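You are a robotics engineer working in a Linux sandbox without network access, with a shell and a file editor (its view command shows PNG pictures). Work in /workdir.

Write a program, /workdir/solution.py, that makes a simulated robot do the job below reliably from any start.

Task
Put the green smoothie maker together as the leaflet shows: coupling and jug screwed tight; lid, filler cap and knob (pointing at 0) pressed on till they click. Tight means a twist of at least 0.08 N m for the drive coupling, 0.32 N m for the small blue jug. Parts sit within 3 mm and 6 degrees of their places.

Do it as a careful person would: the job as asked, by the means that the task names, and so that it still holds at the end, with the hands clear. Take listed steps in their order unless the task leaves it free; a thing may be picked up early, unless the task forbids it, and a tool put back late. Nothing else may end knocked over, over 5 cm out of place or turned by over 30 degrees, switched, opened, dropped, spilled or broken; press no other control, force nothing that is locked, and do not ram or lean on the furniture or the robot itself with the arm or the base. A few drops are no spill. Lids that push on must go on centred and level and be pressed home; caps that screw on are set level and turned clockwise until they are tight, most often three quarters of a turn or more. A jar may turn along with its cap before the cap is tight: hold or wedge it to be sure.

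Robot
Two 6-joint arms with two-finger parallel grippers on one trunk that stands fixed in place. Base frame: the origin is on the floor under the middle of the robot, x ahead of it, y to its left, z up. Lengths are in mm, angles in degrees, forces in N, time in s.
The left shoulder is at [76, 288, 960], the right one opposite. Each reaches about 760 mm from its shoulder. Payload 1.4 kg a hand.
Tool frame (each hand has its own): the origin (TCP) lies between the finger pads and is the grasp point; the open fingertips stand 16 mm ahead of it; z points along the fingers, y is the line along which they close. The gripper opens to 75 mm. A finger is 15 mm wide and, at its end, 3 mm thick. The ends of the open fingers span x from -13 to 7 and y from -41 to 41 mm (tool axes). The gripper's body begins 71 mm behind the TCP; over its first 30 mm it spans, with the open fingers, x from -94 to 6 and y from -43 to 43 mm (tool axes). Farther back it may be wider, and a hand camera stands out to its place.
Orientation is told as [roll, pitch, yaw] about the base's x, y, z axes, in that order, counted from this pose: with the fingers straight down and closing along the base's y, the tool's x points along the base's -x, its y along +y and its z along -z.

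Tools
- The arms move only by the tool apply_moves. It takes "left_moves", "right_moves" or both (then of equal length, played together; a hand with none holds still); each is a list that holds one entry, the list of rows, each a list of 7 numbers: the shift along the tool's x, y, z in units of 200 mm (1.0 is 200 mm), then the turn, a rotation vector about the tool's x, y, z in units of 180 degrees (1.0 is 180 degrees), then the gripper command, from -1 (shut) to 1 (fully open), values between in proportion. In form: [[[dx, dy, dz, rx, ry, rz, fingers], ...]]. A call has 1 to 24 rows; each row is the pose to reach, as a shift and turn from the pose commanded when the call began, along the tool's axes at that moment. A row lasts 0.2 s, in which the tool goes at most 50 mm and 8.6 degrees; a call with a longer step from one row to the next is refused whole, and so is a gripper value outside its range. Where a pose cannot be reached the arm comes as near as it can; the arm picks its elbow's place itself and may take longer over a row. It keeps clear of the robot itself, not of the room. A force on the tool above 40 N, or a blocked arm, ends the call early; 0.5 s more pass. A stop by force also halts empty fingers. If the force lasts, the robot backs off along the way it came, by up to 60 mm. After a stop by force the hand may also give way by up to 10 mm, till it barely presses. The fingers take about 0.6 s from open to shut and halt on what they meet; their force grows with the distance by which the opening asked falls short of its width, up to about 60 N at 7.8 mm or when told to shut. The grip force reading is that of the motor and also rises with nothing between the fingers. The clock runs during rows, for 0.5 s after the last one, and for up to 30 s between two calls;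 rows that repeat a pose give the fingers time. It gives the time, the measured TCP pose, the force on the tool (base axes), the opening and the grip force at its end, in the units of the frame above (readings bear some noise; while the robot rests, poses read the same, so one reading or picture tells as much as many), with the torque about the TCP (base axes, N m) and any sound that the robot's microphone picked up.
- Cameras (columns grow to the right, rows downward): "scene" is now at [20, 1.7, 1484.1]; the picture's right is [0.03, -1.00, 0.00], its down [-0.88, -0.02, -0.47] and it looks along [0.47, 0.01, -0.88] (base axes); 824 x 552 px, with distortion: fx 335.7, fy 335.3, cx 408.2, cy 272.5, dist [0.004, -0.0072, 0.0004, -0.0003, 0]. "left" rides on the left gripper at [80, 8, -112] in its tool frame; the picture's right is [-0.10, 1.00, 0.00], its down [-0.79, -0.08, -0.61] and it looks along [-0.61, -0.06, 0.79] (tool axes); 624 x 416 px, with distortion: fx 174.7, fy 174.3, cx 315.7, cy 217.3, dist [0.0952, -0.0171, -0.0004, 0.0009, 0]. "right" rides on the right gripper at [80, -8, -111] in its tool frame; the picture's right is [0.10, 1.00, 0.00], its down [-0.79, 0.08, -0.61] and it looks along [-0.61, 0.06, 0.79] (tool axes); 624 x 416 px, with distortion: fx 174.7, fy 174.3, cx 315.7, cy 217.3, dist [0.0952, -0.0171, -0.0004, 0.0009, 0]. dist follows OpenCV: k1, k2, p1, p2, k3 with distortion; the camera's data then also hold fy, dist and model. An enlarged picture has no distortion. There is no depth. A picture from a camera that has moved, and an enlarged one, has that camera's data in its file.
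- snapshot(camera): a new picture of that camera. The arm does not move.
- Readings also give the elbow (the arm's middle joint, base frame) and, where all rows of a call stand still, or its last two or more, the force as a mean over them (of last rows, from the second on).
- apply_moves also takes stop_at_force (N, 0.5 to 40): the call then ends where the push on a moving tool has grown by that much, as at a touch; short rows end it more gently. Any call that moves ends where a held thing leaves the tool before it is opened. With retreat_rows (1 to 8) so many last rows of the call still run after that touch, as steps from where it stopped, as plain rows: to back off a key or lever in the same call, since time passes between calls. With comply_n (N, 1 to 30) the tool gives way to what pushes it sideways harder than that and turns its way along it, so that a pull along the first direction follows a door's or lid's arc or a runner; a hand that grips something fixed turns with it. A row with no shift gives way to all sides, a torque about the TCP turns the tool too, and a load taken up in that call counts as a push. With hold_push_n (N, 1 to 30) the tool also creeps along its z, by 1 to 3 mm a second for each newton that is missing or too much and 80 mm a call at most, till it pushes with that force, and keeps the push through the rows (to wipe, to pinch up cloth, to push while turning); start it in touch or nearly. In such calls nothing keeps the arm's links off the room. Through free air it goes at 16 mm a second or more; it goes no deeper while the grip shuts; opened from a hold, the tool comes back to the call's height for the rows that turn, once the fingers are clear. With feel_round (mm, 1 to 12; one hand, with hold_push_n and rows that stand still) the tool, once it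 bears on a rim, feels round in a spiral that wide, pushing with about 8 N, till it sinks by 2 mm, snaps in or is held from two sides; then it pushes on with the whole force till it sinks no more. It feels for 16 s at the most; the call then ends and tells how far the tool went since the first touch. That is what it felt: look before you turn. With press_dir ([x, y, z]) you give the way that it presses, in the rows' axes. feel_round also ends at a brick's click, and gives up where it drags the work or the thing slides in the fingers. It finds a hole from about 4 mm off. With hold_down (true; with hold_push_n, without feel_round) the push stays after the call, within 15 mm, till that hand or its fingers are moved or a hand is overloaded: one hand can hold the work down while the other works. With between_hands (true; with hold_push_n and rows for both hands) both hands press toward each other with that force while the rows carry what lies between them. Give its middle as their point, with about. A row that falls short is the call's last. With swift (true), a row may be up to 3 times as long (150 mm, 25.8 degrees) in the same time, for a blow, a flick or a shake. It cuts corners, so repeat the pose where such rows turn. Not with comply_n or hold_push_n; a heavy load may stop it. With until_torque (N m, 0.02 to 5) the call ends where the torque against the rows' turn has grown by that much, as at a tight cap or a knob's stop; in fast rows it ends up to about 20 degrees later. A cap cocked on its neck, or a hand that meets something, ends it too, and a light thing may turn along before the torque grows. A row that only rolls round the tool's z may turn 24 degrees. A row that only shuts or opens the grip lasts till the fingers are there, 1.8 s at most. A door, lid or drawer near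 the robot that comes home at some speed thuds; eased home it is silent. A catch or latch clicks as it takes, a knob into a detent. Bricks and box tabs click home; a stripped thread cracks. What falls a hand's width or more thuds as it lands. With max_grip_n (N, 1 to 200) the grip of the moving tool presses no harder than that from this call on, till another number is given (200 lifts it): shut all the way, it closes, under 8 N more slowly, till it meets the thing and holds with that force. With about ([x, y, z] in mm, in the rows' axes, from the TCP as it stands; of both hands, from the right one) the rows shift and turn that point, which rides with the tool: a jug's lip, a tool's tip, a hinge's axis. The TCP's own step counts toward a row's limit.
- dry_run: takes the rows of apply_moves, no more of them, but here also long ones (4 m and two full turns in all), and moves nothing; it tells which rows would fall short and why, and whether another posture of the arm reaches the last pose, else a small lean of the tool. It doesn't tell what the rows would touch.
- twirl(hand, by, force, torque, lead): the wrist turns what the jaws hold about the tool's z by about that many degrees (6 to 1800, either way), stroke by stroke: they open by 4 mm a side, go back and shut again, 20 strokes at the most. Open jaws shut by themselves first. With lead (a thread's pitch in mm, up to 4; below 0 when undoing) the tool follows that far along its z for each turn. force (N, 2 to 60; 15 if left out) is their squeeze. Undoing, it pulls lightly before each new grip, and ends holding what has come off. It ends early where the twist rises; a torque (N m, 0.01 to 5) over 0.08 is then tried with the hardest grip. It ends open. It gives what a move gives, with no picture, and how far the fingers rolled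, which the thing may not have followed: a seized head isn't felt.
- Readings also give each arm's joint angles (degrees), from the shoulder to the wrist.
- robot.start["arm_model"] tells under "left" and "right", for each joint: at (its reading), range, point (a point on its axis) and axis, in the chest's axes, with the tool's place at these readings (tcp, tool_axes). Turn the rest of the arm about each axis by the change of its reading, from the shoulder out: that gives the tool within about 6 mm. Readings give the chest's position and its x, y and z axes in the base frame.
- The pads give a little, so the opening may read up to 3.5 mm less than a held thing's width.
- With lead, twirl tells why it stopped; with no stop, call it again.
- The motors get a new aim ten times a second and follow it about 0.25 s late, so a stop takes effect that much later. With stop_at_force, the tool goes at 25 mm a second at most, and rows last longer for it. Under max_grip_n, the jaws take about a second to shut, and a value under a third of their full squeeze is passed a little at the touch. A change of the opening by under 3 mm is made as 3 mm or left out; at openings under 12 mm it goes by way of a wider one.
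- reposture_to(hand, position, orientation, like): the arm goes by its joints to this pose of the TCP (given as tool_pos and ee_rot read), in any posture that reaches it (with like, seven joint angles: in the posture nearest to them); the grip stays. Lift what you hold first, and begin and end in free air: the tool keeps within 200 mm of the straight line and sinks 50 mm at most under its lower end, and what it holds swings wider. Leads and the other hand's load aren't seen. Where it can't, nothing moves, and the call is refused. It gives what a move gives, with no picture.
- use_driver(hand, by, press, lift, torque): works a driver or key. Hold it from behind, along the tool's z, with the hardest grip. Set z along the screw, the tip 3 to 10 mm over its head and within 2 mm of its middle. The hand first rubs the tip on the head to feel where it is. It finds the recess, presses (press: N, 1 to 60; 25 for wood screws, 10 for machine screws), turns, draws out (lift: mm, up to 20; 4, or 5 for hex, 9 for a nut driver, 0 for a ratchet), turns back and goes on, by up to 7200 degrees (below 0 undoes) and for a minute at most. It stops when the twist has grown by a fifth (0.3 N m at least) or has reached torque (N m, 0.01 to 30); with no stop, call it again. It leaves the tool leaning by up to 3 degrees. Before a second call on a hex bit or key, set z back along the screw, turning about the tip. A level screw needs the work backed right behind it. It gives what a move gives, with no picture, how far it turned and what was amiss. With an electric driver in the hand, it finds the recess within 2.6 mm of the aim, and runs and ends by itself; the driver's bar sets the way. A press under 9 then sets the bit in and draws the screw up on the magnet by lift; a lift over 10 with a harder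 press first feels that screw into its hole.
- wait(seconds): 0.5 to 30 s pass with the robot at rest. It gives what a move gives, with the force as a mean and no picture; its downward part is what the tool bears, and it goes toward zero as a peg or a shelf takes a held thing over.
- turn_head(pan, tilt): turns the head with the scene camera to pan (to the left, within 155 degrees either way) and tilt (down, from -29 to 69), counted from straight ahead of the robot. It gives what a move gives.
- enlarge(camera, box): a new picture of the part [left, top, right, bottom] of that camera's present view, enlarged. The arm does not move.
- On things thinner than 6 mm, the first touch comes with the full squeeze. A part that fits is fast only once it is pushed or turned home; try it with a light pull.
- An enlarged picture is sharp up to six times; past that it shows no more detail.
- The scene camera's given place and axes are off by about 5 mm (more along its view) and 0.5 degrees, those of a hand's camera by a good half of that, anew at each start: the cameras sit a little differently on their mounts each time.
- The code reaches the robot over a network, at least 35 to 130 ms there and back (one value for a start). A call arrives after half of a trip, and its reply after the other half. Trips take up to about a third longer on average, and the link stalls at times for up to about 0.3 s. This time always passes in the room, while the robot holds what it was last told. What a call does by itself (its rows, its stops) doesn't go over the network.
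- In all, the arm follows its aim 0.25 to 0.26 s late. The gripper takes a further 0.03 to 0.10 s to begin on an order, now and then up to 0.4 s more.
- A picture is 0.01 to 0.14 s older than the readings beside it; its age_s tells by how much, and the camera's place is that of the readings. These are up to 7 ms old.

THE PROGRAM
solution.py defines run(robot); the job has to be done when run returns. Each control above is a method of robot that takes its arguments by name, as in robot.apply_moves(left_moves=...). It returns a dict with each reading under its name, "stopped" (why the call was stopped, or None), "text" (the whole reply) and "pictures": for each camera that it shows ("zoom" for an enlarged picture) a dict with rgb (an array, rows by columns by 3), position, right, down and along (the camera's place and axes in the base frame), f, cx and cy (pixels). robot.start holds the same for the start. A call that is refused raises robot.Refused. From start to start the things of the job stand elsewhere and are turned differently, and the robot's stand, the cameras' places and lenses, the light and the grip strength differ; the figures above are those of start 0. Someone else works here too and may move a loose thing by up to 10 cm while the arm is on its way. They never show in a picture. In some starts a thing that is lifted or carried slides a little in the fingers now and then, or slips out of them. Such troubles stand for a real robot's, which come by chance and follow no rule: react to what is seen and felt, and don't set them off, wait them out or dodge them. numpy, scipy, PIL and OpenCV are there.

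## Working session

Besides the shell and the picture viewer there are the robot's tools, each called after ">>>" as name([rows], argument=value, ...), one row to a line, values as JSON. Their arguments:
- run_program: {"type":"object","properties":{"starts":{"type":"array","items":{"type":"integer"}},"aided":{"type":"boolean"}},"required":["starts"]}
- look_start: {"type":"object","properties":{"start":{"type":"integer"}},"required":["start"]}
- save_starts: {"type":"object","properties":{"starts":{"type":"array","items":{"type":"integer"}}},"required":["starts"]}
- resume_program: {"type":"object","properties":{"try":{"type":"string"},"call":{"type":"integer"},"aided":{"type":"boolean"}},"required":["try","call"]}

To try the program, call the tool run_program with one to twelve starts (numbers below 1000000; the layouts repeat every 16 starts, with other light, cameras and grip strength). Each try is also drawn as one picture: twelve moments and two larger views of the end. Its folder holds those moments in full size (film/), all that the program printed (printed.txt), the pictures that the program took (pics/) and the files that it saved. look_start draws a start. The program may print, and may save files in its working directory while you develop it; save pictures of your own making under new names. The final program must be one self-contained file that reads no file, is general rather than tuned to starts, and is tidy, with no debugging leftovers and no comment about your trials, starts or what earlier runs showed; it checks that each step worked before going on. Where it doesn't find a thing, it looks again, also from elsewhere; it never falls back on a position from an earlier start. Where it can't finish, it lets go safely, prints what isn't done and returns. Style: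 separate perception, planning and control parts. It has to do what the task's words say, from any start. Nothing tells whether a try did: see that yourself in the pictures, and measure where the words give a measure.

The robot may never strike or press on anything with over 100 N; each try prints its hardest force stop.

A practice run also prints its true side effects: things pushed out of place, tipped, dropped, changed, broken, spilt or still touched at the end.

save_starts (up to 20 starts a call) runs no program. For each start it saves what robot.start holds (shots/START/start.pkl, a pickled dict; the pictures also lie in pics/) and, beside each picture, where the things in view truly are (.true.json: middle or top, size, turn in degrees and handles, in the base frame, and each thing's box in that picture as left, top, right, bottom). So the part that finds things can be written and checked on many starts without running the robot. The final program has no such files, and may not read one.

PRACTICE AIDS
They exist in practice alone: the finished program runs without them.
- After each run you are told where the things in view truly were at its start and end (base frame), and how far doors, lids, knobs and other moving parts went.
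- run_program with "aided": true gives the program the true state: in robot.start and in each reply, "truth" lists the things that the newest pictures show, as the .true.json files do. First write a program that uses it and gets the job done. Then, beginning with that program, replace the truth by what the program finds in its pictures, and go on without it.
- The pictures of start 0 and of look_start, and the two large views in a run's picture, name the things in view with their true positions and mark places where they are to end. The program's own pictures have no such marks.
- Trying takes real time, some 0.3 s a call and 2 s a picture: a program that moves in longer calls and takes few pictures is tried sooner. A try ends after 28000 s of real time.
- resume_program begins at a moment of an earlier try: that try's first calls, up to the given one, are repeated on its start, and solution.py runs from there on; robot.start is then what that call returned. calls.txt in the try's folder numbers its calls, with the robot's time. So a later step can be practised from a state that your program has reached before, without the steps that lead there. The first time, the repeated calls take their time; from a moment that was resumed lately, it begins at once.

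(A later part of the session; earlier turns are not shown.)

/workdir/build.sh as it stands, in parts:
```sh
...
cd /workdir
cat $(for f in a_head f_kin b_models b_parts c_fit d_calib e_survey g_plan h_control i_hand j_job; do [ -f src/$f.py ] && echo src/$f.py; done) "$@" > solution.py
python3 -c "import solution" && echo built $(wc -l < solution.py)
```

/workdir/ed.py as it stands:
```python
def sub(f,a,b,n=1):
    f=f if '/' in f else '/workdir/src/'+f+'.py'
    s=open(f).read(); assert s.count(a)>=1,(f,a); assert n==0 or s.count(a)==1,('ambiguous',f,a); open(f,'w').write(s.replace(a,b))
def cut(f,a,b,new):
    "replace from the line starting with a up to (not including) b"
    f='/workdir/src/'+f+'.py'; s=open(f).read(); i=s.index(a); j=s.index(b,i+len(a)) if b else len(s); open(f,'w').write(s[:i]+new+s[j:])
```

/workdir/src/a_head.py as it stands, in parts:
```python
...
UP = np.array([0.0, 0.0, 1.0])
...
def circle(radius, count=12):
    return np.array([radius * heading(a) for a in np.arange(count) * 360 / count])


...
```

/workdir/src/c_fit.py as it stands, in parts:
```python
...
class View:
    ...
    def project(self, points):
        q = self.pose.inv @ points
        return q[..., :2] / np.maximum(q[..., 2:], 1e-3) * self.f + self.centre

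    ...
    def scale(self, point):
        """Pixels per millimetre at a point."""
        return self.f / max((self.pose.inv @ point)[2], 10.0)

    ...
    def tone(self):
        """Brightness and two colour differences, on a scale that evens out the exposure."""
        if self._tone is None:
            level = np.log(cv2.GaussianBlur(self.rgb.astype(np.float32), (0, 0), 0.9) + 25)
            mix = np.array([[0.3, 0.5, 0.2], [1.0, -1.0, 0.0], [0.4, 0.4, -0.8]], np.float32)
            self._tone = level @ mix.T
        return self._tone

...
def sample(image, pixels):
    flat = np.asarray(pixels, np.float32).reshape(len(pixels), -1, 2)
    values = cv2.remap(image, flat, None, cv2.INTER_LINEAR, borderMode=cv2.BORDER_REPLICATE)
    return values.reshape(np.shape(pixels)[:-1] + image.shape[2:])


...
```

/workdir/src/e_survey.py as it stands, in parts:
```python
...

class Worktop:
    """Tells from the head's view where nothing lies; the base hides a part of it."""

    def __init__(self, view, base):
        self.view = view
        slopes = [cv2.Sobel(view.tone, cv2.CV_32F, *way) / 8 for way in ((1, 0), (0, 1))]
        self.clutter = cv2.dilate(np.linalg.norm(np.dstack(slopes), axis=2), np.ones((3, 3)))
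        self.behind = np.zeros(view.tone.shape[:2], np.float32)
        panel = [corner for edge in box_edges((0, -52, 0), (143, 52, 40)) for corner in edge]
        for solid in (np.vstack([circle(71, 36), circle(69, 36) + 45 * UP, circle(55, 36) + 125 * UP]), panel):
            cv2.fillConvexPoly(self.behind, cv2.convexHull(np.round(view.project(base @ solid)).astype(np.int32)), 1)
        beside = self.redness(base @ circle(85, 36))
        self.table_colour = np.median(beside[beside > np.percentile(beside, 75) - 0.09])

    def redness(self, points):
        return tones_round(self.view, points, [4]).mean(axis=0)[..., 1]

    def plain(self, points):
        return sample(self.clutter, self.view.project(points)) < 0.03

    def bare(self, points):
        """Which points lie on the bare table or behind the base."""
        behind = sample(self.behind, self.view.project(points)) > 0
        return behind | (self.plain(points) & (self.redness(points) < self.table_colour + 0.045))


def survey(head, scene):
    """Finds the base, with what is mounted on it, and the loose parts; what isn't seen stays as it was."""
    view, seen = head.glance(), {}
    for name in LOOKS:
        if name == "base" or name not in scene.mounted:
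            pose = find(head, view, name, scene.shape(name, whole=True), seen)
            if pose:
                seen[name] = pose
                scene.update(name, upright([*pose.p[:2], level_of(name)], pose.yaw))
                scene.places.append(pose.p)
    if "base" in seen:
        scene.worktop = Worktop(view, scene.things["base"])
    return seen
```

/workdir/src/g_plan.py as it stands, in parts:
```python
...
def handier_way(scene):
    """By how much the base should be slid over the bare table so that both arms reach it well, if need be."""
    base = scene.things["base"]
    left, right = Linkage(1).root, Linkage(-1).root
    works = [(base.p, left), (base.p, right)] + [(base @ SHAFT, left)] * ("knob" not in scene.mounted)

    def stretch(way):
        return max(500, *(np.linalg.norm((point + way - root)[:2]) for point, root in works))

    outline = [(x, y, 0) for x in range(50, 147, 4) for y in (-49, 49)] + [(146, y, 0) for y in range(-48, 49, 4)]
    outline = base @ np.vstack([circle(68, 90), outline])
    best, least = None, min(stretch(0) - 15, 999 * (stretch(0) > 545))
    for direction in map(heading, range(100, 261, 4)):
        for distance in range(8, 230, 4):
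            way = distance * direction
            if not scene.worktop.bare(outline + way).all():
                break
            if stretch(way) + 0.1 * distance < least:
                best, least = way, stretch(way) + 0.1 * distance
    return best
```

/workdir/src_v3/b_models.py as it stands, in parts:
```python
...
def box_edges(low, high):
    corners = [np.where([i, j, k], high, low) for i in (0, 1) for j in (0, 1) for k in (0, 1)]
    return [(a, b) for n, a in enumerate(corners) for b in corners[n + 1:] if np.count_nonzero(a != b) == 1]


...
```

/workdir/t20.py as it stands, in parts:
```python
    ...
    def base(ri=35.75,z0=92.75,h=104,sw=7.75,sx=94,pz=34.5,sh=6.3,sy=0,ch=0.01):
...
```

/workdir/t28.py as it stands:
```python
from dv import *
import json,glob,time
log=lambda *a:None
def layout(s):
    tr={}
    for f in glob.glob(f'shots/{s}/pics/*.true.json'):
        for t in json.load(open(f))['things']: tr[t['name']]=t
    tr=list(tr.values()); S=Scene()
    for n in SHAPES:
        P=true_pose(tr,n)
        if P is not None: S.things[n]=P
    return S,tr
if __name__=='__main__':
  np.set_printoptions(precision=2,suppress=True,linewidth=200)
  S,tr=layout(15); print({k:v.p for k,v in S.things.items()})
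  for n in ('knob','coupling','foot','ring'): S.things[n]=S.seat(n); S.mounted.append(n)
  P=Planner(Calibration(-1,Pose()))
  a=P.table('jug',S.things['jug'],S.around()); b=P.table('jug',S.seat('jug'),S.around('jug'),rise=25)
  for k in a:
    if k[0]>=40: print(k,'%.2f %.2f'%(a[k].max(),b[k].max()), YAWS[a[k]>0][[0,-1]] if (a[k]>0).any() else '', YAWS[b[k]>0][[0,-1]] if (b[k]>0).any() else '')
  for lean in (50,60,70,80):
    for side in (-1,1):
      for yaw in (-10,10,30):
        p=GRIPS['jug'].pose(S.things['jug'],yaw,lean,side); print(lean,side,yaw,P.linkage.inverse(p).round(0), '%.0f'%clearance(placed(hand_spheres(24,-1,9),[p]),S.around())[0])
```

View /tmp/m.png

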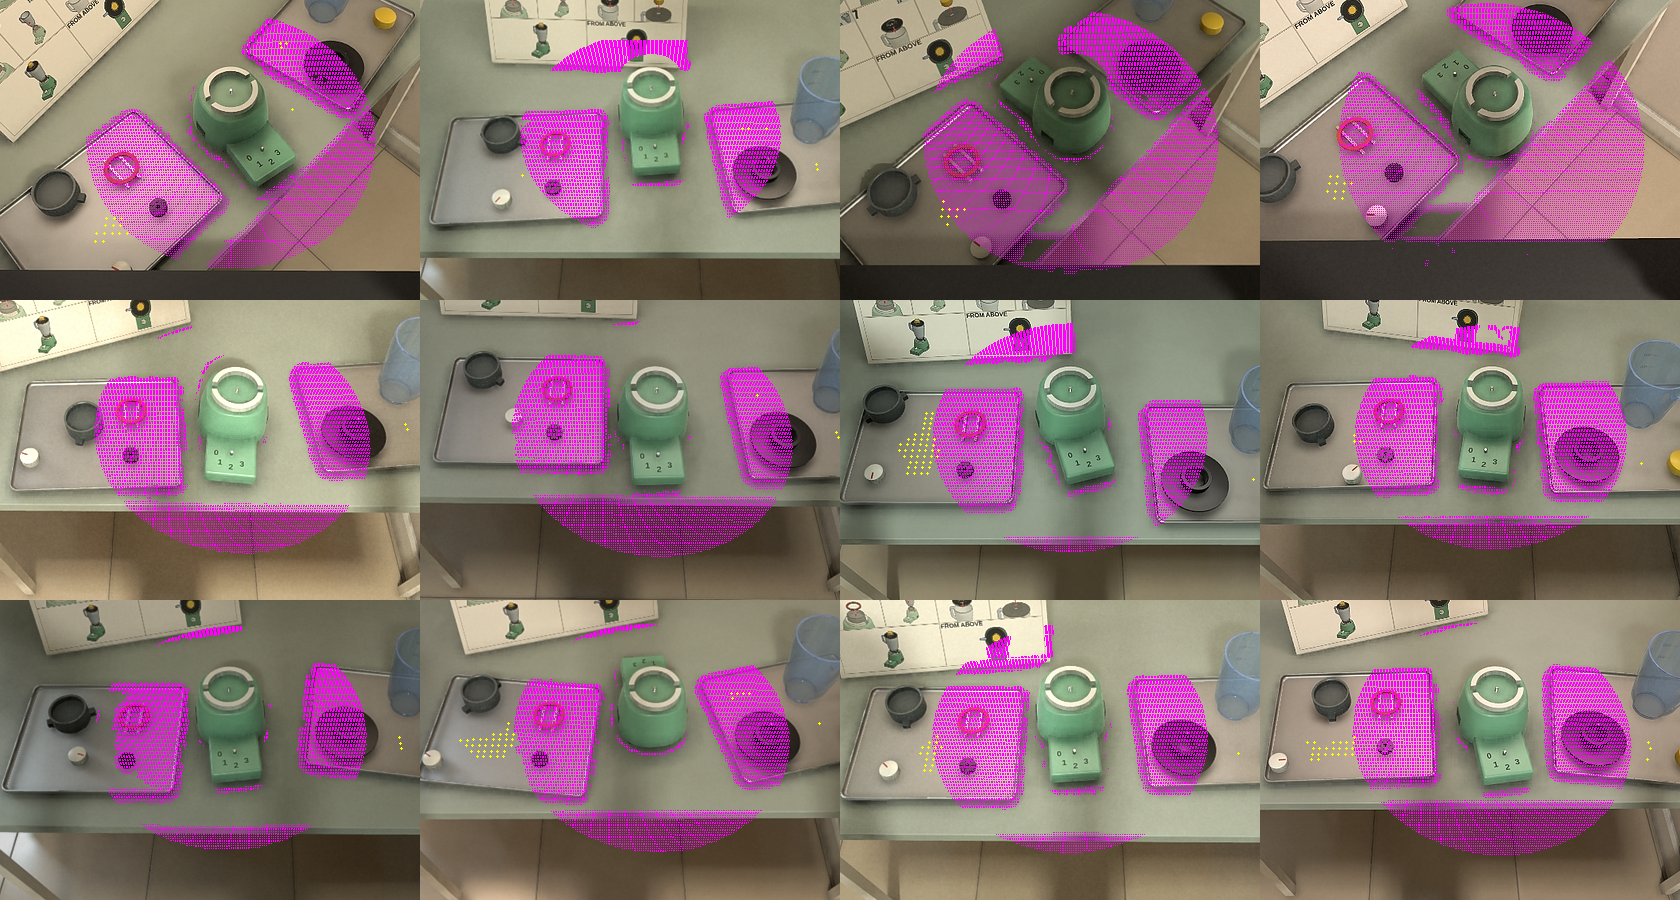

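```bash
cd /workdir && python3 - <<'EOF'
from ed import *
sub('e_survey','box_edges((0, -52, 0), (143, 52, 40))','box_edges((0, -60, 0), (152, 60, 40))')
sub('e_survey','circle(71, 36), circle(69, 36) + 45 * UP, circle(55, 36) + 125 * UP','circle(79, 36), circle(75, 36) + 45 * UP, circle(60, 36) + 125 * UP')
sub('g_plan','''[(x, y, 0) for x in range(50, 147, 4) for y in (-49, 49)] + [(146, y, 0) for y in range(-48, 49, 4)]''','''[(x, y, 0) for x in range(50, 139, 4) for y in (-44, 44)] + [(138, y, 0) for y in range(-44, 45, 4)]''')
sub('g_plan','circle(68, 90)','circle(62, 90)')
EOF
python3 t37.py
```

```text
0 [454.43  -1.15] None 0.0s right 495 left 496
1 [644.41  -4.52] [556.71 -43.57] 0.1s right 559 left 604
2 [434.71 -20.79] None 0.1s right 467 left 493
3 [384.62 -51.75] None 0.0s right 409 left 479
4 [ 534.31 -119.71] [506.73 -96.57] 0.1s right 491 left 597
5 [516.48 -97.76] [501.16 -84.91] 0.1s right 491 left 585
6 [546.12  -6.21] [527.85   1.92] 0.0s right 557 left 555
7 [563.24 -22.33] [552.71  -0.76] 0.1s right 576 left 577
8 [577.24  47.33] [568.9    0.06] 0.1s right 591 left 591
9 [546.64 -72.09] [433.87 -31.05] 0.1s right 461 left 499
10 [540.36  -0.91] None 0.1s right 566 left 567
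11 [ 527.15 -116.06] [509.15 -84.88] 0.1s right 498 left 592
```

View /tmp/m.png

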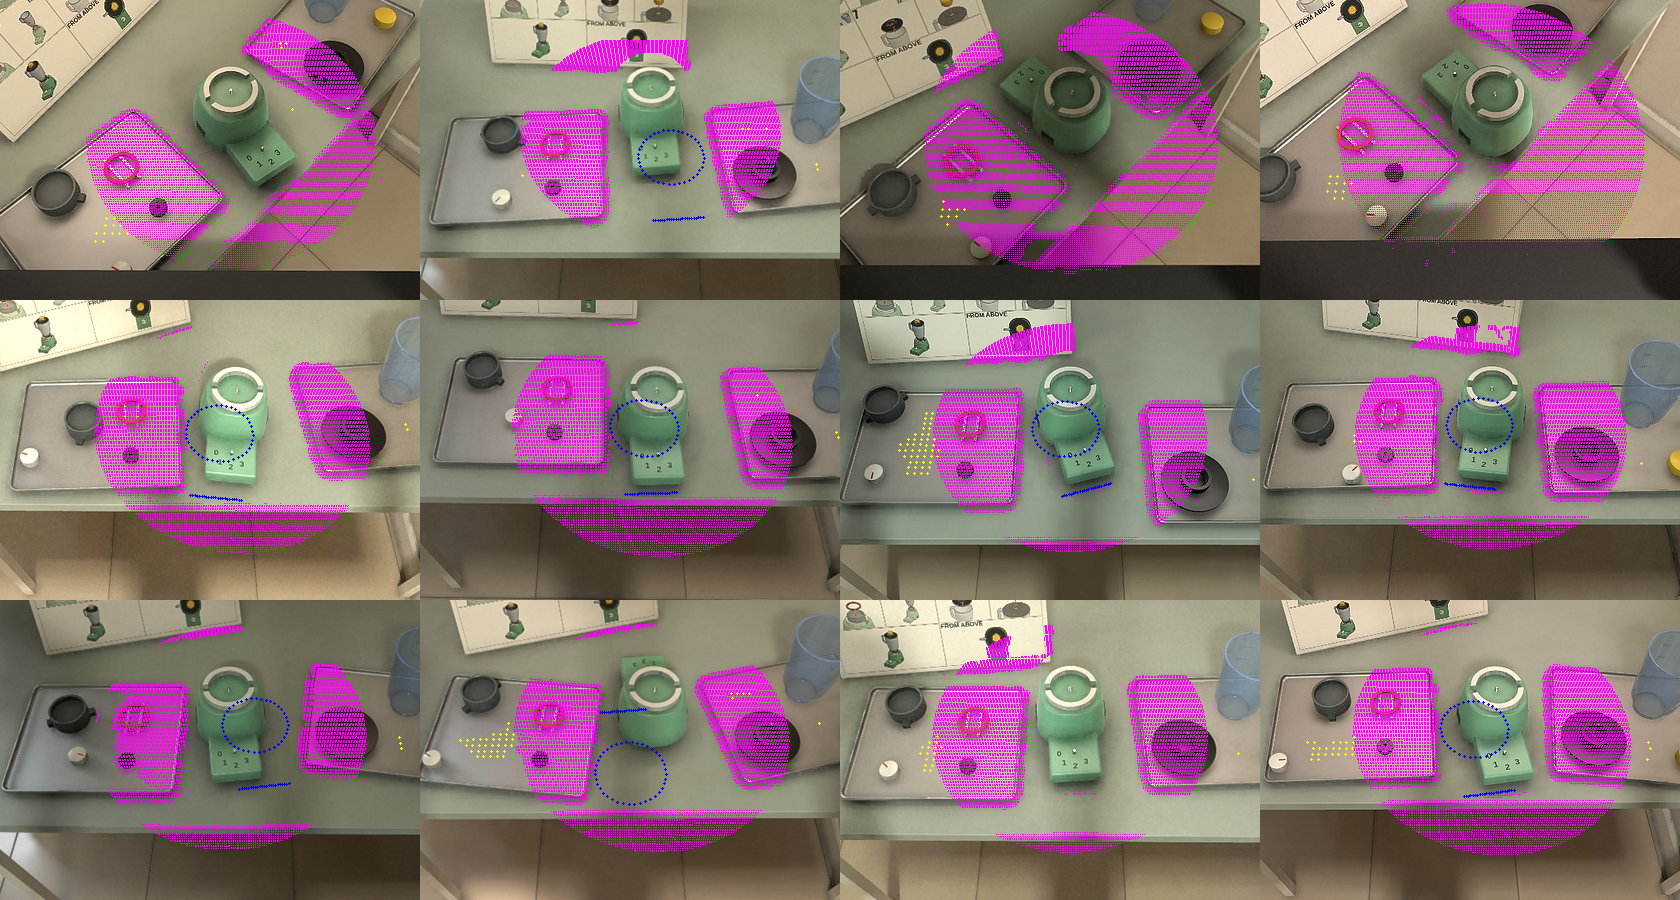

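```bash
cd /workdir && python3 - <<'EOF'
from ed import *
cut('e_survey','class Worktop','def survey','''class Worktop:
    """Tells from the head's view where nothing lies. The base and its shadow's rim count as bare table."""

    def __init__(self, view, base):
        self.view = view
        slopes = [cv2.Sobel(view.tone, cv2.CV_32F, *way) / 8 for way in ((1, 0), (0, 1))]
        self.cluttered = cv2.dilate(np.float32(np.linalg.norm(np.dstack(slopes), axis=2) > 0.03), np.ones((3, 3)))
        redness = cv2.GaussianBlur(view.tone[..., 1], (0, 0), 2)
        beside = sample(redness, view.project(base @ circle(85, 36)))
        table = np.median(beside[beside > np.percentile(beside, 75) - 0.09])
        covered = np.maximum(self.cluttered, redness > table + 0.045)
        tower = np.vstack([circle(75, 36), circle(72, 36) + 45 * UP, circle(58, 36) + 125 * UP])
        panel = [corner for edge in box_edges((0, -56, 0), (148, 56, 40)) for corner in edge]
        for solid in (tower, panel):
            cv2.fillConvexPoly(covered, cv2.convexHull(np.round(view.project(base @ solid)).astype(np.int32)), 0)
        self.covered = cv2.morphologyEx(covered, cv2.MORPH_OPEN, np.ones((2 * int(7 * view.scale(base.p)) + 1,) * 2))

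    def plain(self, points):
        return sample(self.cluttered, self.view.project(points)) < 0.5

    def bare(self, points):
        return sample(self.covered, self.view.project(points)) < 0.5


''')
EOF
python3 t37.py
```

```text
0 [454.43  -1.15] None 0.0s right 495 left 496
1 [644.41  -4.52] [508.41  -4.52] 0.0s right 537 left 542
2 [434.71 -20.79] None 0.0s right 467 left 493
3 [384.62 -51.75] None 0.0s right 409 left 479
4 [ 534.31 -119.71] [506.73 -96.57] 0.0s right 491 left 597
5 [516.48 -97.76] [506.48 -80.44] 0.0s right 498 left 587
6 [546.12  -6.21] [458.34  -0.08] 0.0s right 499 left 499
7 [563.24 -22.33] [506.85  -1.81] 0.0s right 537 left 539
8 [577.24  47.33] [502.61   0.69] 0.0s right 535 left 534
9 [546.64 -72.09] [423.59 -36.81] 0.0s right 449 left 496
10 [540.36  -0.91] [456.36  -0.91] 0.0s right 497 left 498
11 [ 527.15 -116.06] [507.15 -81.42] 0.0s right 498 left 588
```

View /tmp/m.png

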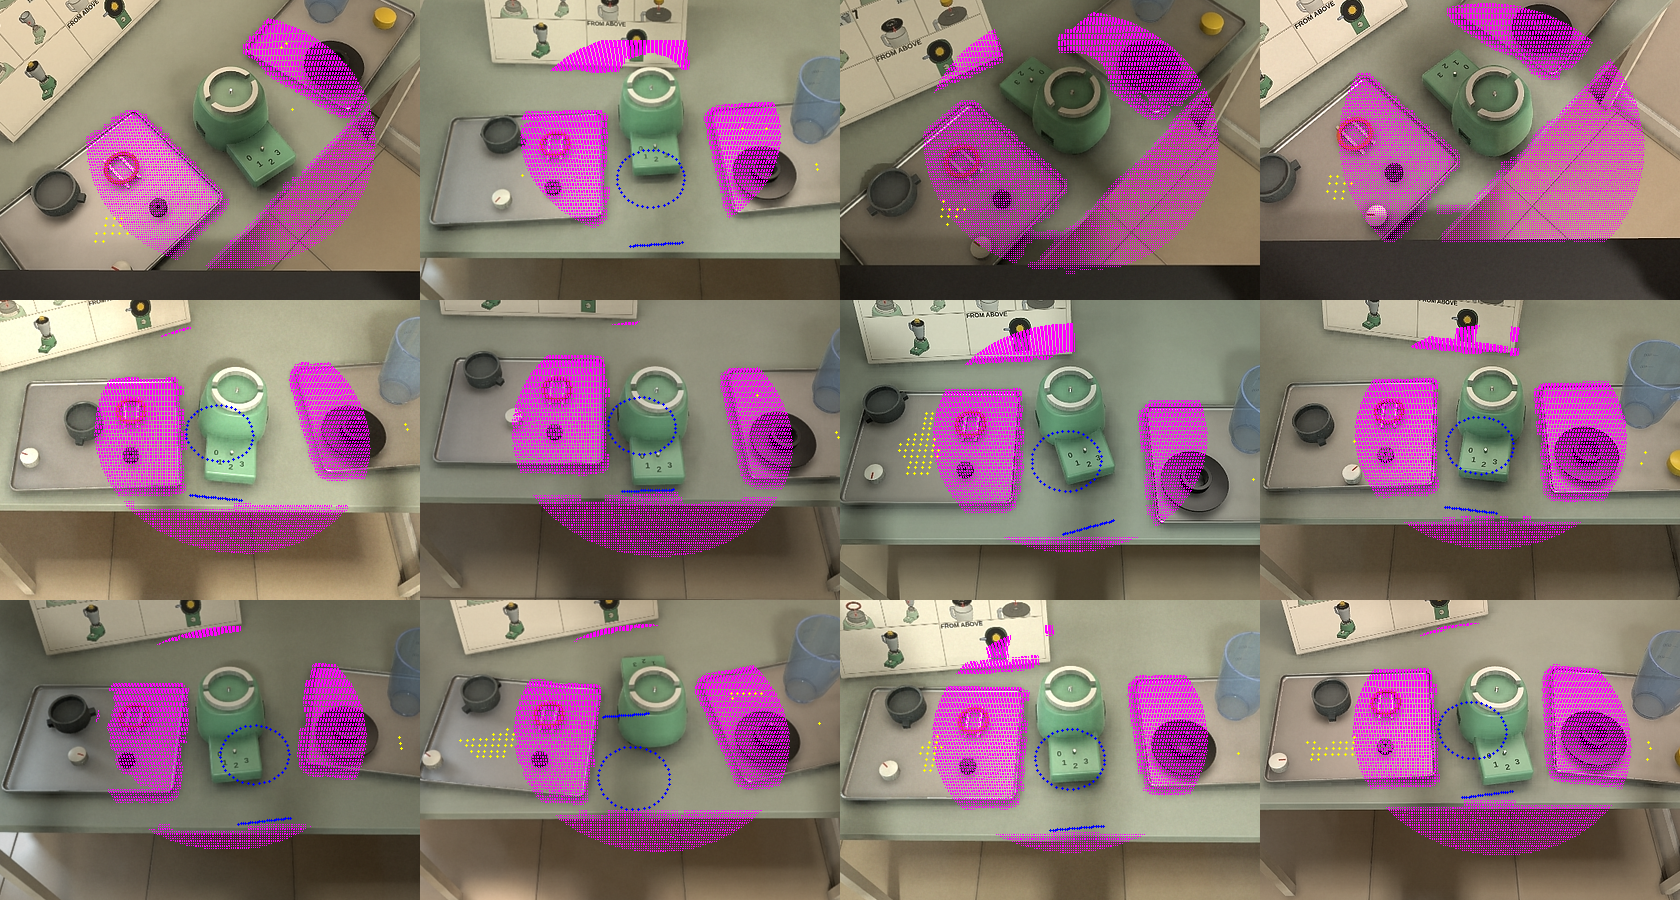

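```bash
cd /workdir && grep -E "^turn|^DONE" runs/019_start10/log.txt | awk '/DONE knob/{f=1} f' | cut -c1-100 | awk '{printf "%s/%s/%s/%s ", $2,$4,$6,$(NF-4)} /DONE/{print ""}' | fold -w 230; cat runs/019_start10/printed.txt | tail -5; ls runs/019_start10
```

```text
The smoothie maker is put together.
calls.txt
dbg
film
film.png
log.txt
pics
printed.txt
solution.pyawk: cmd. line:1: (FILENAME=- FNR=1) fatal: attempt to access field -2
```

```bash
cd /workdir && ls && wc -l src/*.py && cat build.sh && cat src/a_head.py src/g_plan.py
```

```text
__pycache__
base1.pkl
baseviews.pkl
build.sh
bundle.py
cal12.pkl
cal12b.pkl
dev.py
devvis.py
dv.py
ed.py
exp1.py
exp2.py
exp3.py
exp4.py
exp5.py
exp6.py
exp7.py
exp_knob.py
exp_left.py
exp_pull.py
fails.py
glyphs.pkl
harness.py
ik.py
ims_base.pkl
ims_foot.pkl
ims_knob.pkl
kin.py
lg.sh
lv.sh
mont.py
pics
res1.pkl
runs
shapes0.py
shapes1.py
shots
solution.py
src
src_v1
src_v2
src_v3
start0
t1.py
t10.py
t11.py
t12.py
t13.py
t14.py
t15.py
t16.py
t17.py
t18.py
t19.py
t2.py
t20.py
t21.py
t22.py
t23.py
t24.py
t25.py
t26.py
t27.py
t28.py
t29.py
t3.py
t30.py
t31.py
t32.py
t33.py
t34.py
t35.py
t36.py
t37.py
t4.py
t5.py
t6.py
t7.py
t8.py
t9.py
vis0.py
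which.py
  104 src/a_head.py
  148 src/b_models.py
   82 src/b_parts.py
  221 src/c_fit.py
  221 src/d_calib.py
  115 src/e_survey.py
   69 src/f_kin.py
  294 src/g_plan.py
  221 src/h_control.py
  322 src/i_hand.py
  145 src/j_job.py
 1942 total
#!/bin/bash
# build.sh [extra dev files...] -> solution.py
cd /workdir
cat $(for f in a_head f_kin b_models b_parts c_fit d_calib e_survey g_plan h_control i_hand j_job; do [ -f src/$f.py ] && echo src/$f.py; done) "$@" > solution.py
python3 -c "import solution" && echo built $(wc -l < solution.py)
"""Puts the smoothie maker together in the leaflet's order.

Lengths are in mm and angles in degrees. The file has these parts: geometry,
part models, perception, planning, control and the job's steps.
"""
import cv2
import numpy as np
from scipy.ndimage import gaussian_filter1d
from scipy.optimize import least_squares
from scipy.spatial.transform import Rotation

# =============================================================================
# Geometry
# =============================================================================

UP = np.array([0.0, 0.0, 1.0])
TOOL_DOWN = np.diag([-1.0, 1.0, -1.0])


def unit(v):
    v = np.asarray(v, float)
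    return v / (np.linalg.norm(v, axis=-1, keepdims=True) + 1e-12)


def wrap(angle, period=360.0):
    return (angle + period / 2) % period - period / 2


def rot(vector):
    return Rotation.from_rotvec(np.radians(np.asarray(vector, float))).as_matrix()


def rot_vector(matrix):
    return np.degrees(Rotation.from_matrix(matrix).as_rotvec())


def rot_z(angle):
    c, s = np.cos(np.radians(angle)), np.sin(np.radians(angle))
    return np.array([[c, -s, 0], [s, c, 0], [0, 0, 1.0]])


def rot_between(a, b):
    axis = np.cross(a, b)
    return rot(unit(axis) * np.degrees(np.arctan2(np.linalg.norm(axis), np.dot(a, b))))


def heading(angle):
    return rot_z(angle)[:, 0]


def circle(radius, count=12):
    return np.array([radius * heading(a) for a in np.arange(count) * 360 / count])


def bearing(v):
    return np.degrees(np.arctan2(v[1], v[0]))


class Pose:
    """A rigid transform."""

    def __init__(self, p=(0, 0, 0), R=None):
        self.p = np.array(p, float)
        self.R = np.eye(3) if R is None else np.array(R, float)

    def __matmul__(self, other):
        if isinstance(other, Pose):
            return Pose(self.p + self.R @ other.p, self.R @ other.R)
        return np.asarray(other, float) @ self.R.T + self.p

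    @property
    def inv(self):
        return Pose(-self.R.T @ self.p, self.R.T)

    @property
    def yaw(self):
        return bearing(rot_between(self.R[:, 2], UP) @ self.R[:, 0])

    @property
    def tilt(self):
        return np.degrees(np.arccos(np.clip(self.R[2, 2], -1, 1)))

    def shifted(self, by):
        return Pose(self.p + by, self.R)

    def raised(self, by):
        return self.shifted(UP * by)

    def turned(self, vector, about):
        R = rot(vector)
        return Pose(about + R @ (self.p - about), R @ self.R)

    def toward(self, other, share):
        turn = rot((1 - share) * rot_vector(self.R @ other.R.T))
        return Pose(self.p + share * (other.p - self.p), turn @ other.R)

    def gap(self, other):
        """Distance and angle to another pose."""
        return np.linalg.norm(other.p - self.p), np.linalg.norm(rot_vector(other.R @ self.R.T))


def upright(p, yaw=0.0):
    return Pose(p, rot_z(yaw))



# =============================================================================
# Planning: clearance, grasps and routes
# =============================================================================

# What each thing fills: tubes (inner radius, outer radius, bottom, top) and boxes (low corner, high corner).
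BULK = {
    "base": ([(0, 63, 0, 55), (0, 57, 55, 82), (0, 50, 82, COLLAR_FLOOR), (COLLAR_IN, COLLAR_OUT, 90, COLLAR_TOP)],
             [((40, -43, 0), (134.5, 43, 34.5))]),
    "knob": ([(0, 16, 0, 18)], []),
    "coupling": ([(0, 15, 0, 12)], []),
    "foot": ([(0, 35, 0, FOOT_FLOOR), (31, 35, 0, 32)], [((-45, -7, 0), (45, 7, 10))]),
    "ring": ([(23, 30, 0, 4)], []),
    "jug": ([(0, 44, 0, 35), (42, 50, 35, 95), (49, 53, 95, 125), (52, 55, 125, 150)], [((48, -7, 46), (99, 7, 138))]),
    "lid": ([(0, 58, 0, 15), (18, 26, 0, 30)], []),
    "cap": ([(0, 22, 0, 28)], []),
    "mounting plate": ([], [((-70, -405, 875), (157, 405, 900))]),
    "table": ([], [((-2000, -2000, 0), (2000, 2000, TRAY))]),
}
HAND_BODY = np.array([(x, y, -88, 19) for x in (-78, -44, -10) for y in (-32, 0, 32)] + [(-44, 0, z, 38) for z in (-125, -165, -205)])


def top_of(name):
    return max(tube[3] for tube in BULK[name][0])


def clearance(spheres, things):
    """The least gap between spheres (..., n, 4) and the named things at their poses."""
    points, least = spheres[..., :3], np.inf
    for name, pose in things.items():
        local = pose.inv @ points
        flat = np.stack([np.hypot(local[..., 0], local[..., 1]), local[..., 2]], axis=-1)
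        tubes, boxes = BULK[name]
        spans = [(flat, (r0 or -r1, z0), (r1, z1)) for r0, r1, z0, z1 in tubes] + [(local, *box) for box in boxes]
        for where, low, high in spans:
            outside = np.maximum(np.subtract(low, where), where - high)
            gap = np.linalg.norm(np.maximum(outside, 0), axis=-1) + np.minimum(outside.max(axis=-1), 0)
            least = np.minimum(least, (gap - spheres[..., 3]).min(axis=-1))
    return least


def hand_spheres(opening, side, tip_allowance=0.0):
    """Spheres (x, y, z, radius) that cover the hand, in the tool's frame."""
    spheres = []
    for back in (0, 7, 15, 24, 35, 48, 63, 80):
        radius = -tip_allowance * max(0, 1 - back / 30)
        for x in np.linspace(-7 - 0.9 * back, 7, 2 + back // 14):
            for y in (opening / 2, opening / 2 + min(3 + 0.36 * back, 26)):
                spheres += [(x, y, 16 - back, radius), (x, -y, 16 - back, radius)]
    return np.array([*spheres, *HAND_BODY, (84, 8 * side, -117, 24), (45, 0, -130, 16)], float)


def part_spheres(name, held):
    """Points on the outside of a held part, in the tool's frame."""
    tubes, boxes = BULK[name]
    points = [r * heading(a) + z * UP for _, r, *ends in tubes for z in ends for a in range(0, 360, 30)]
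    points += [corner for box in boxes for edge in box_edges(*box) for corner in edge]
    return np.hstack([held @ np.array(points), np.zeros((len(points), 1))])


def placed(spheres, poses):
    return np.array([np.hstack([pose @ spheres[:, :3], spheres[:, 3:]]) for pose in poses])


def room(spheres, poses, things):
    """The clearance of the hand's spheres at each pose; its body has to stay farther from the robot's plate."""
    return np.minimum(clearance(placed(spheres, poses), things), clearance(placed(HAND_BODY, poses), {"mounting plate": Pose()}) - 38)


class Grip:
    """How a part is taken, with the fingertips at that height: across its middle, or by its wall.

    The wall has that radius. Beyond the greatest lean the camera no longer sees the part's seat.
    """

    def __init__(self, opening, height, weight=0.0, wall=0.0, force=200, greatest_lean=90):
        self.opening, self.height, self.weight = opening, height, weight
        self.wall, self.force, self.greatest_lean = wall, force, greatest_lean

    def pose(self, part, yaw, lean, side=0, tip=0.0):
        """The tool's pose at a part, which may lie askew or is to be tipped with its far side down."""
        height = self.height + 0.2 * max(0, lean - 50)
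        axes, across = tool_axes(yaw, lean), side * self.wall * heading(yaw + 90)
        toe = axes @ [7 if lean >= 0 else -7, 0, 16]
        pose = Pose(part @ (height * UP) + across - (axes @ [1, 0, 9]) * [1, 1, 0] - toe[2] * UP, axes)
        if part.tilt > 4.5:
            pose = pose.turned(rot_vector(rot_between(UP, part.R[:, 2])), part @ (height * UP))
        return pose.turned(side * tip * heading(yaw), part.p - across) if tip else pose


GRIPS = {
    "base": Grip(32, COLLAR_FLOOR + 1, wall=40.4),
    "knob": Grip(44, 3),
    "coupling": Grip(46, 1.5, force=30),
    "foot": Grip(24, 22, weight=1.0, wall=33),
    "ring": Grip(24, 0.5, wall=26.25, force=15),
    "jug": Grip(40, 131, weight=2.0, wall=54, greatest_lean=40),
    "lid": Grip(72, 17.5, weight=0.6),
    "cap": Grip(62, 10.5),
}
TORQUES = {"coupling": 0.2, "jug": 0.55}
YAWS = np.arange(-180, 180, 5)
LEANS = np.arange(-45, 75, 5)


def awkwardness(lean):
    """The more the tool leans, the lower its camera gets."""
    return max(0, lean - 25) ** 2 / 400


class Planner:
    """Chooses grasps and routes for one arm."""

    def __init__(self, calibration):
        self.calibration, self.side = calibration, calibration.side

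    @property
    def linkage(self):
        return self.calibration.linkage

    def margin(self, pose):
        """How far the joints stay from their limits at a pose; below zero it is out of reach."""
        joints = self.linkage.inverse(pose) - self.calibration.offsets
        return min(np.min(joints - JOINT_LOW), np.min(JOINT_HIGH - joints))

    def within_reach(self, pose):
        joints = self.linkage.inverse(pose, JOINT_LOW[2] + 3) - self.calibration.offsets
        return np.clip(joints, JOINT_LOW + 3, JOINT_HIGH - 3) + self.calibration.offsets

    def merits(self, name, part, lean, side, things, rise=35.0, tip=0.0):
        """How good each of YAWS is for holding the part at that pose; below zero it will not do."""
        poses = [GRIPS[name].pose(part, yaw, lean, side, tip) for yaw in YAWS]
        reach = np.array([min(self.margin(pose) - 5, self.margin(pose.raised(rise)) - 1) for pose in poses])
        merit = np.minimum(reach / 15, 1)
        near = np.flatnonzero(reach > 0)
        if len(near):
            gap = (room(hand_spheres(GRIPS[name].opening, self.side, 9), [poses[i] for i in near], things) - 3) / 8
            merit[near] = np.minimum(merit[near], gap) * 0.6 + 0.4 * merit[near] * (gap > 0)
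        straight = np.cos(np.radians(YAWS - bearing(part.p - self.linkage.root)))
        return np.where(merit > 0, merit + 0.1 * (1 + straight) + 0.15 * np.cos(np.radians(2 * lean - 30)), -1.0)

    def table(self, name, part, things, leans=LEANS, **options):
        sides = (-1, 1) if GRIPS[name].wall else (0,)
        return {(lean, side): self.merits(name, part, lean, side, things, **options) for lean in leans for side in sides}

    def route(self, start, end, spheres, things):
        """Poses from start to end by way of the joints, raised as far as it takes to stay clear."""
        wanted = min(18.0, *room(spheres, [start, end], things)) - 1
        best, widest = None, -np.inf
        for level in np.arange(min(start.p[2], end.p[2]), 1130, 25):
            stations = [self.linkage.inverse(start)]
            stations += [self.within_reach(pose.raised(level - pose.p[2])) for pose in (start, end) if level > pose.p[2]]
            stations.append(self.linkage.inverse(end))
            path = [self.linkage.forward(joints) for a, b in zip(stations, stations[1:])
                    for joints in np.linspace(a, b, int(np.abs(b - a).max() / 4) + 2)[1:]]
            gap = room(spheres, path, things).min()
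            if gap > widest + 0.5:
                best, widest = path, gap
            if gap >= wanted:
                break
        return best

    def vantage(self, point, swing, lean, back, up, things):
        """A pose within easy reach from which the hand's camera sees a point below the fingers."""
        yaw = bearing(point - self.linkage.root) + swing
        for extra in range(0, 50, 5):
            for rise in (0, 40, 80):
                pose = Pose(point + (up + rise) * UP - (back + extra) * heading(yaw), tool_axes(yaw, lean + extra))
                if self.margin(pose) > 10 and room(hand_spheres(75, self.side), [pose], things)[0] > 25:
                    return pose
        return None

    def seatings(self, name, scene):
        """The merits of the grasps in which a part can be set on its seat with the camera watching, if there are any."""
        puts = self.table(name, scene.seat(name), scene.around(name), rise=25, tip=SEATS[name].tip)
        least = min([lean for (lean, _), put in puts.items() if put.max() > 0.3], default=90)
        return {key: put for key, put in puts.items() if key[0] <= max(least, GRIPS[name].greatest_lean)}

    def transfer(self, name, scene, cost):
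        """The grasp (yaw, lean, side) that suits both a part's place and its seat, and the part's turn on the seat.

        cost gives, for turns on the seat, how unwelcome they are.
        """
        part, puts = scene.things[name], self.seatings(name, scene)
        if max(put.max() for put in puts.values()) < 0:
            raise Trouble(f"the seat of the {name} is out of reach")
        return common_grasp(self.table(name, part, scene.around()), puts, part.yaw - scene.seat(name).yaw, cost)

    def stopover(self, name, scene):
        """A grasp and a free place on the worktop for a part that can't go straight to its seat."""
        part, others = scene.things[name], scene.around(name)
        picks, seatings = self.table(name, part, scene.around()), self.seatings(name, scene)
        spots = [spot for spot in free_spots(name, scene) if spot[0] > 250 and np.hypot(*(spot - self.linkage.root)[:2]) < 570]
        for _ in range(6):
            if not spots:
                break
            spot = min(spots, key=lambda spot: np.linalg.norm(spot - part.p))
            spots = [other for other in spots if np.linalg.norm(other - spot) > 35]
            puts = self.table(name, upright(spot), others)
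            there, onward = common_grasp(picks, puts, part.yaw, least=0.1), common_grasp(puts, seatings, 0, least=0.4)
            if there and onward:
                return there[0], upright(spot, there[1])
        raise Trouble(f"the {name} and its seat are not both within reach")

    def stroke(self, name, scene, angle):
        """The grasp from which a seated part can be turned farthest toward that angle."""
        part = scene.things[name]
        starts = self.table(name, part, scene.around(), LEANS[::2], rise=20)
        ways = self.table(name, part, scene.around(name), LEANS[::2], rise=10)
        best = (-np.inf,)
        for key, start in starts.items():
            turn = np.minimum(free_turn(ways[key], int(np.sign(angle)) or 1), abs(angle))
            end = ways[key][(np.arange(len(YAWS)) + (np.sign(angle) * turn / 5).astype(int)) % len(YAWS)]
            score = np.where(start > 0, turn + 25 * (start + end) - 40 * awkwardness(key[0]), -np.inf)
            best = max(best, (score.max(), (YAWS[score.argmax()], *key)))
        log('stroke plan', name, best)  # dev
        if not np.isfinite(best[0]):
            raise Trouble(f"the {name} is out of reach")
        return best[1]

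    def drag(self, name, scene, way):
        """The grasp on the collar or the foot by which the base can be slid that way."""
        base, part = scene.things["base"], scene.things[name]
        there = {other: pose.shifted(way * (other in scene.mounted)) for other, pose in scene.around().items()}
        starts, ends = self.table(name, part, scene.around()), self.table(name, part.shifted(way), there)
        off_slot = (np.abs(wrap(YAWS - base.yaw, 180)) > 27) | (name != "base")
        scores = {key: np.minimum(starts[key], ends[key]) * off_slot for key in starts}
        key = max(scores, key=lambda key: scores[key].max())
        if scores[key].max() <= 0:
            raise Trouble("the base is out of reach")
        return (YAWS[scores[key].argmax()], *key)

    def free_way(self, name, scene, grasp, angle):
        """How far toward that angle the hand can turn a seated part that it holds at that yaw, lean and side."""
        yaw, lean, side = grasp
        merits = self.merits(name, scene.seat(name), lean, side, scene.around(name), rise=10)
        free = free_turn(merits, int(np.sign(angle)) or 1)[np.argmin(np.abs(wrap(YAWS - yaw)))]
        return np.sign(angle) * min(free, abs(angle))


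def common_grasp(picks, puts, turn, cost=np.zeros_like, least=0.0):
    """The best grasp that has some merit in both tables, and the part's turn after the move; None if there is none.

    The part has the given turn if the hand keeps its yaw.
    """
    turns = wrap(turn + YAWS[None, :] - YAWS[:, None])
    best = (-np.inf,)
    for key in picks.keys() & puts.keys():
        pick, put = picks[key][:, None], puts[key][None, :]
        both = np.minimum(pick, put)
        score = np.where(both > least, both + 0.1 * (pick + put) - cost(turns) - awkwardness(key[0]), -np.inf)
        i, j = np.unravel_index(score.argmax(), score.shape)
        best = max(best, (score[i, j], (YAWS[i], *key), turns[i, j]))
    log('plan', best)  # dev
    return best[1:] if best[0] > -4 else None


def free_turn(merits, way):
    """For each of YAWS, by how many degrees the hand can go on turning that way."""
    free = [np.roll(merits, -way * k) > 0.2 for k in range(1, 25)]
    return 5 * np.cumprod(free, axis=0).sum(axis=0)


def free_spots(name, scene):
    """Places between those where things have stood that are level and leave room for a part."""
    hull = cv2.convexHull(np.float32(scene.places)[:, :2].copy())
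    spots = np.array([spot for spot in WORKTOP[::4, ::4].reshape(-1, 3) if cv2.pointPolygonTest(hull, tuple(spot[:2]), False) > 0])
    stand, width = BULK[name][0][0][1], np.abs(part_spheres(name, Pose())[:, :2]).max()
    disc = np.vstack([circle(radius, int(radius)) for radius in np.arange(4, stand + 20, 5)])
    spheres = np.hstack([spots + top_of(name) / 2 * UP, np.full((len(spots), 1), width + 12)])
    return spots[scene.worktop.plain(spots[:, None] + disc).all(axis=1) & (clearance(spheres[:, None], scene.around(name, "table")) > 0)]


def handier_way(scene):
    """By how much the base should be slid over the bare table so that both arms reach it well, if need be."""
    base = scene.things["base"]
    left, right = Linkage(1).root, Linkage(-1).root
    works = [(base.p, left), (base.p, right)] + [(base @ SHAFT, left)] * ("knob" not in scene.mounted)

    def stretch(way):
        return max(500, *(np.linalg.norm((point + way - root)[:2]) for point, root in works))

    outline = [(x, y, 0) for x in range(50, 139, 4) for y in (-44, 44)] + [(138, y, 0) for y in range(-44, 45, 4)]
    outline = base @ np.vstack([circle(62, 90), outline])
    best, least = None, min(stretch(0) - 15, 999 * (stretch(0) > 545))
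    for direction in map(heading, range(100, 261, 4)):
        for distance in range(8, 230, 4):
            way = distance * direction
            if not scene.worktop.bare(outline + way).all():
                break
            if stretch(way) + 0.1 * distance < least:
                best, least = way, stretch(way) + 0.1 * distance
    return best
```

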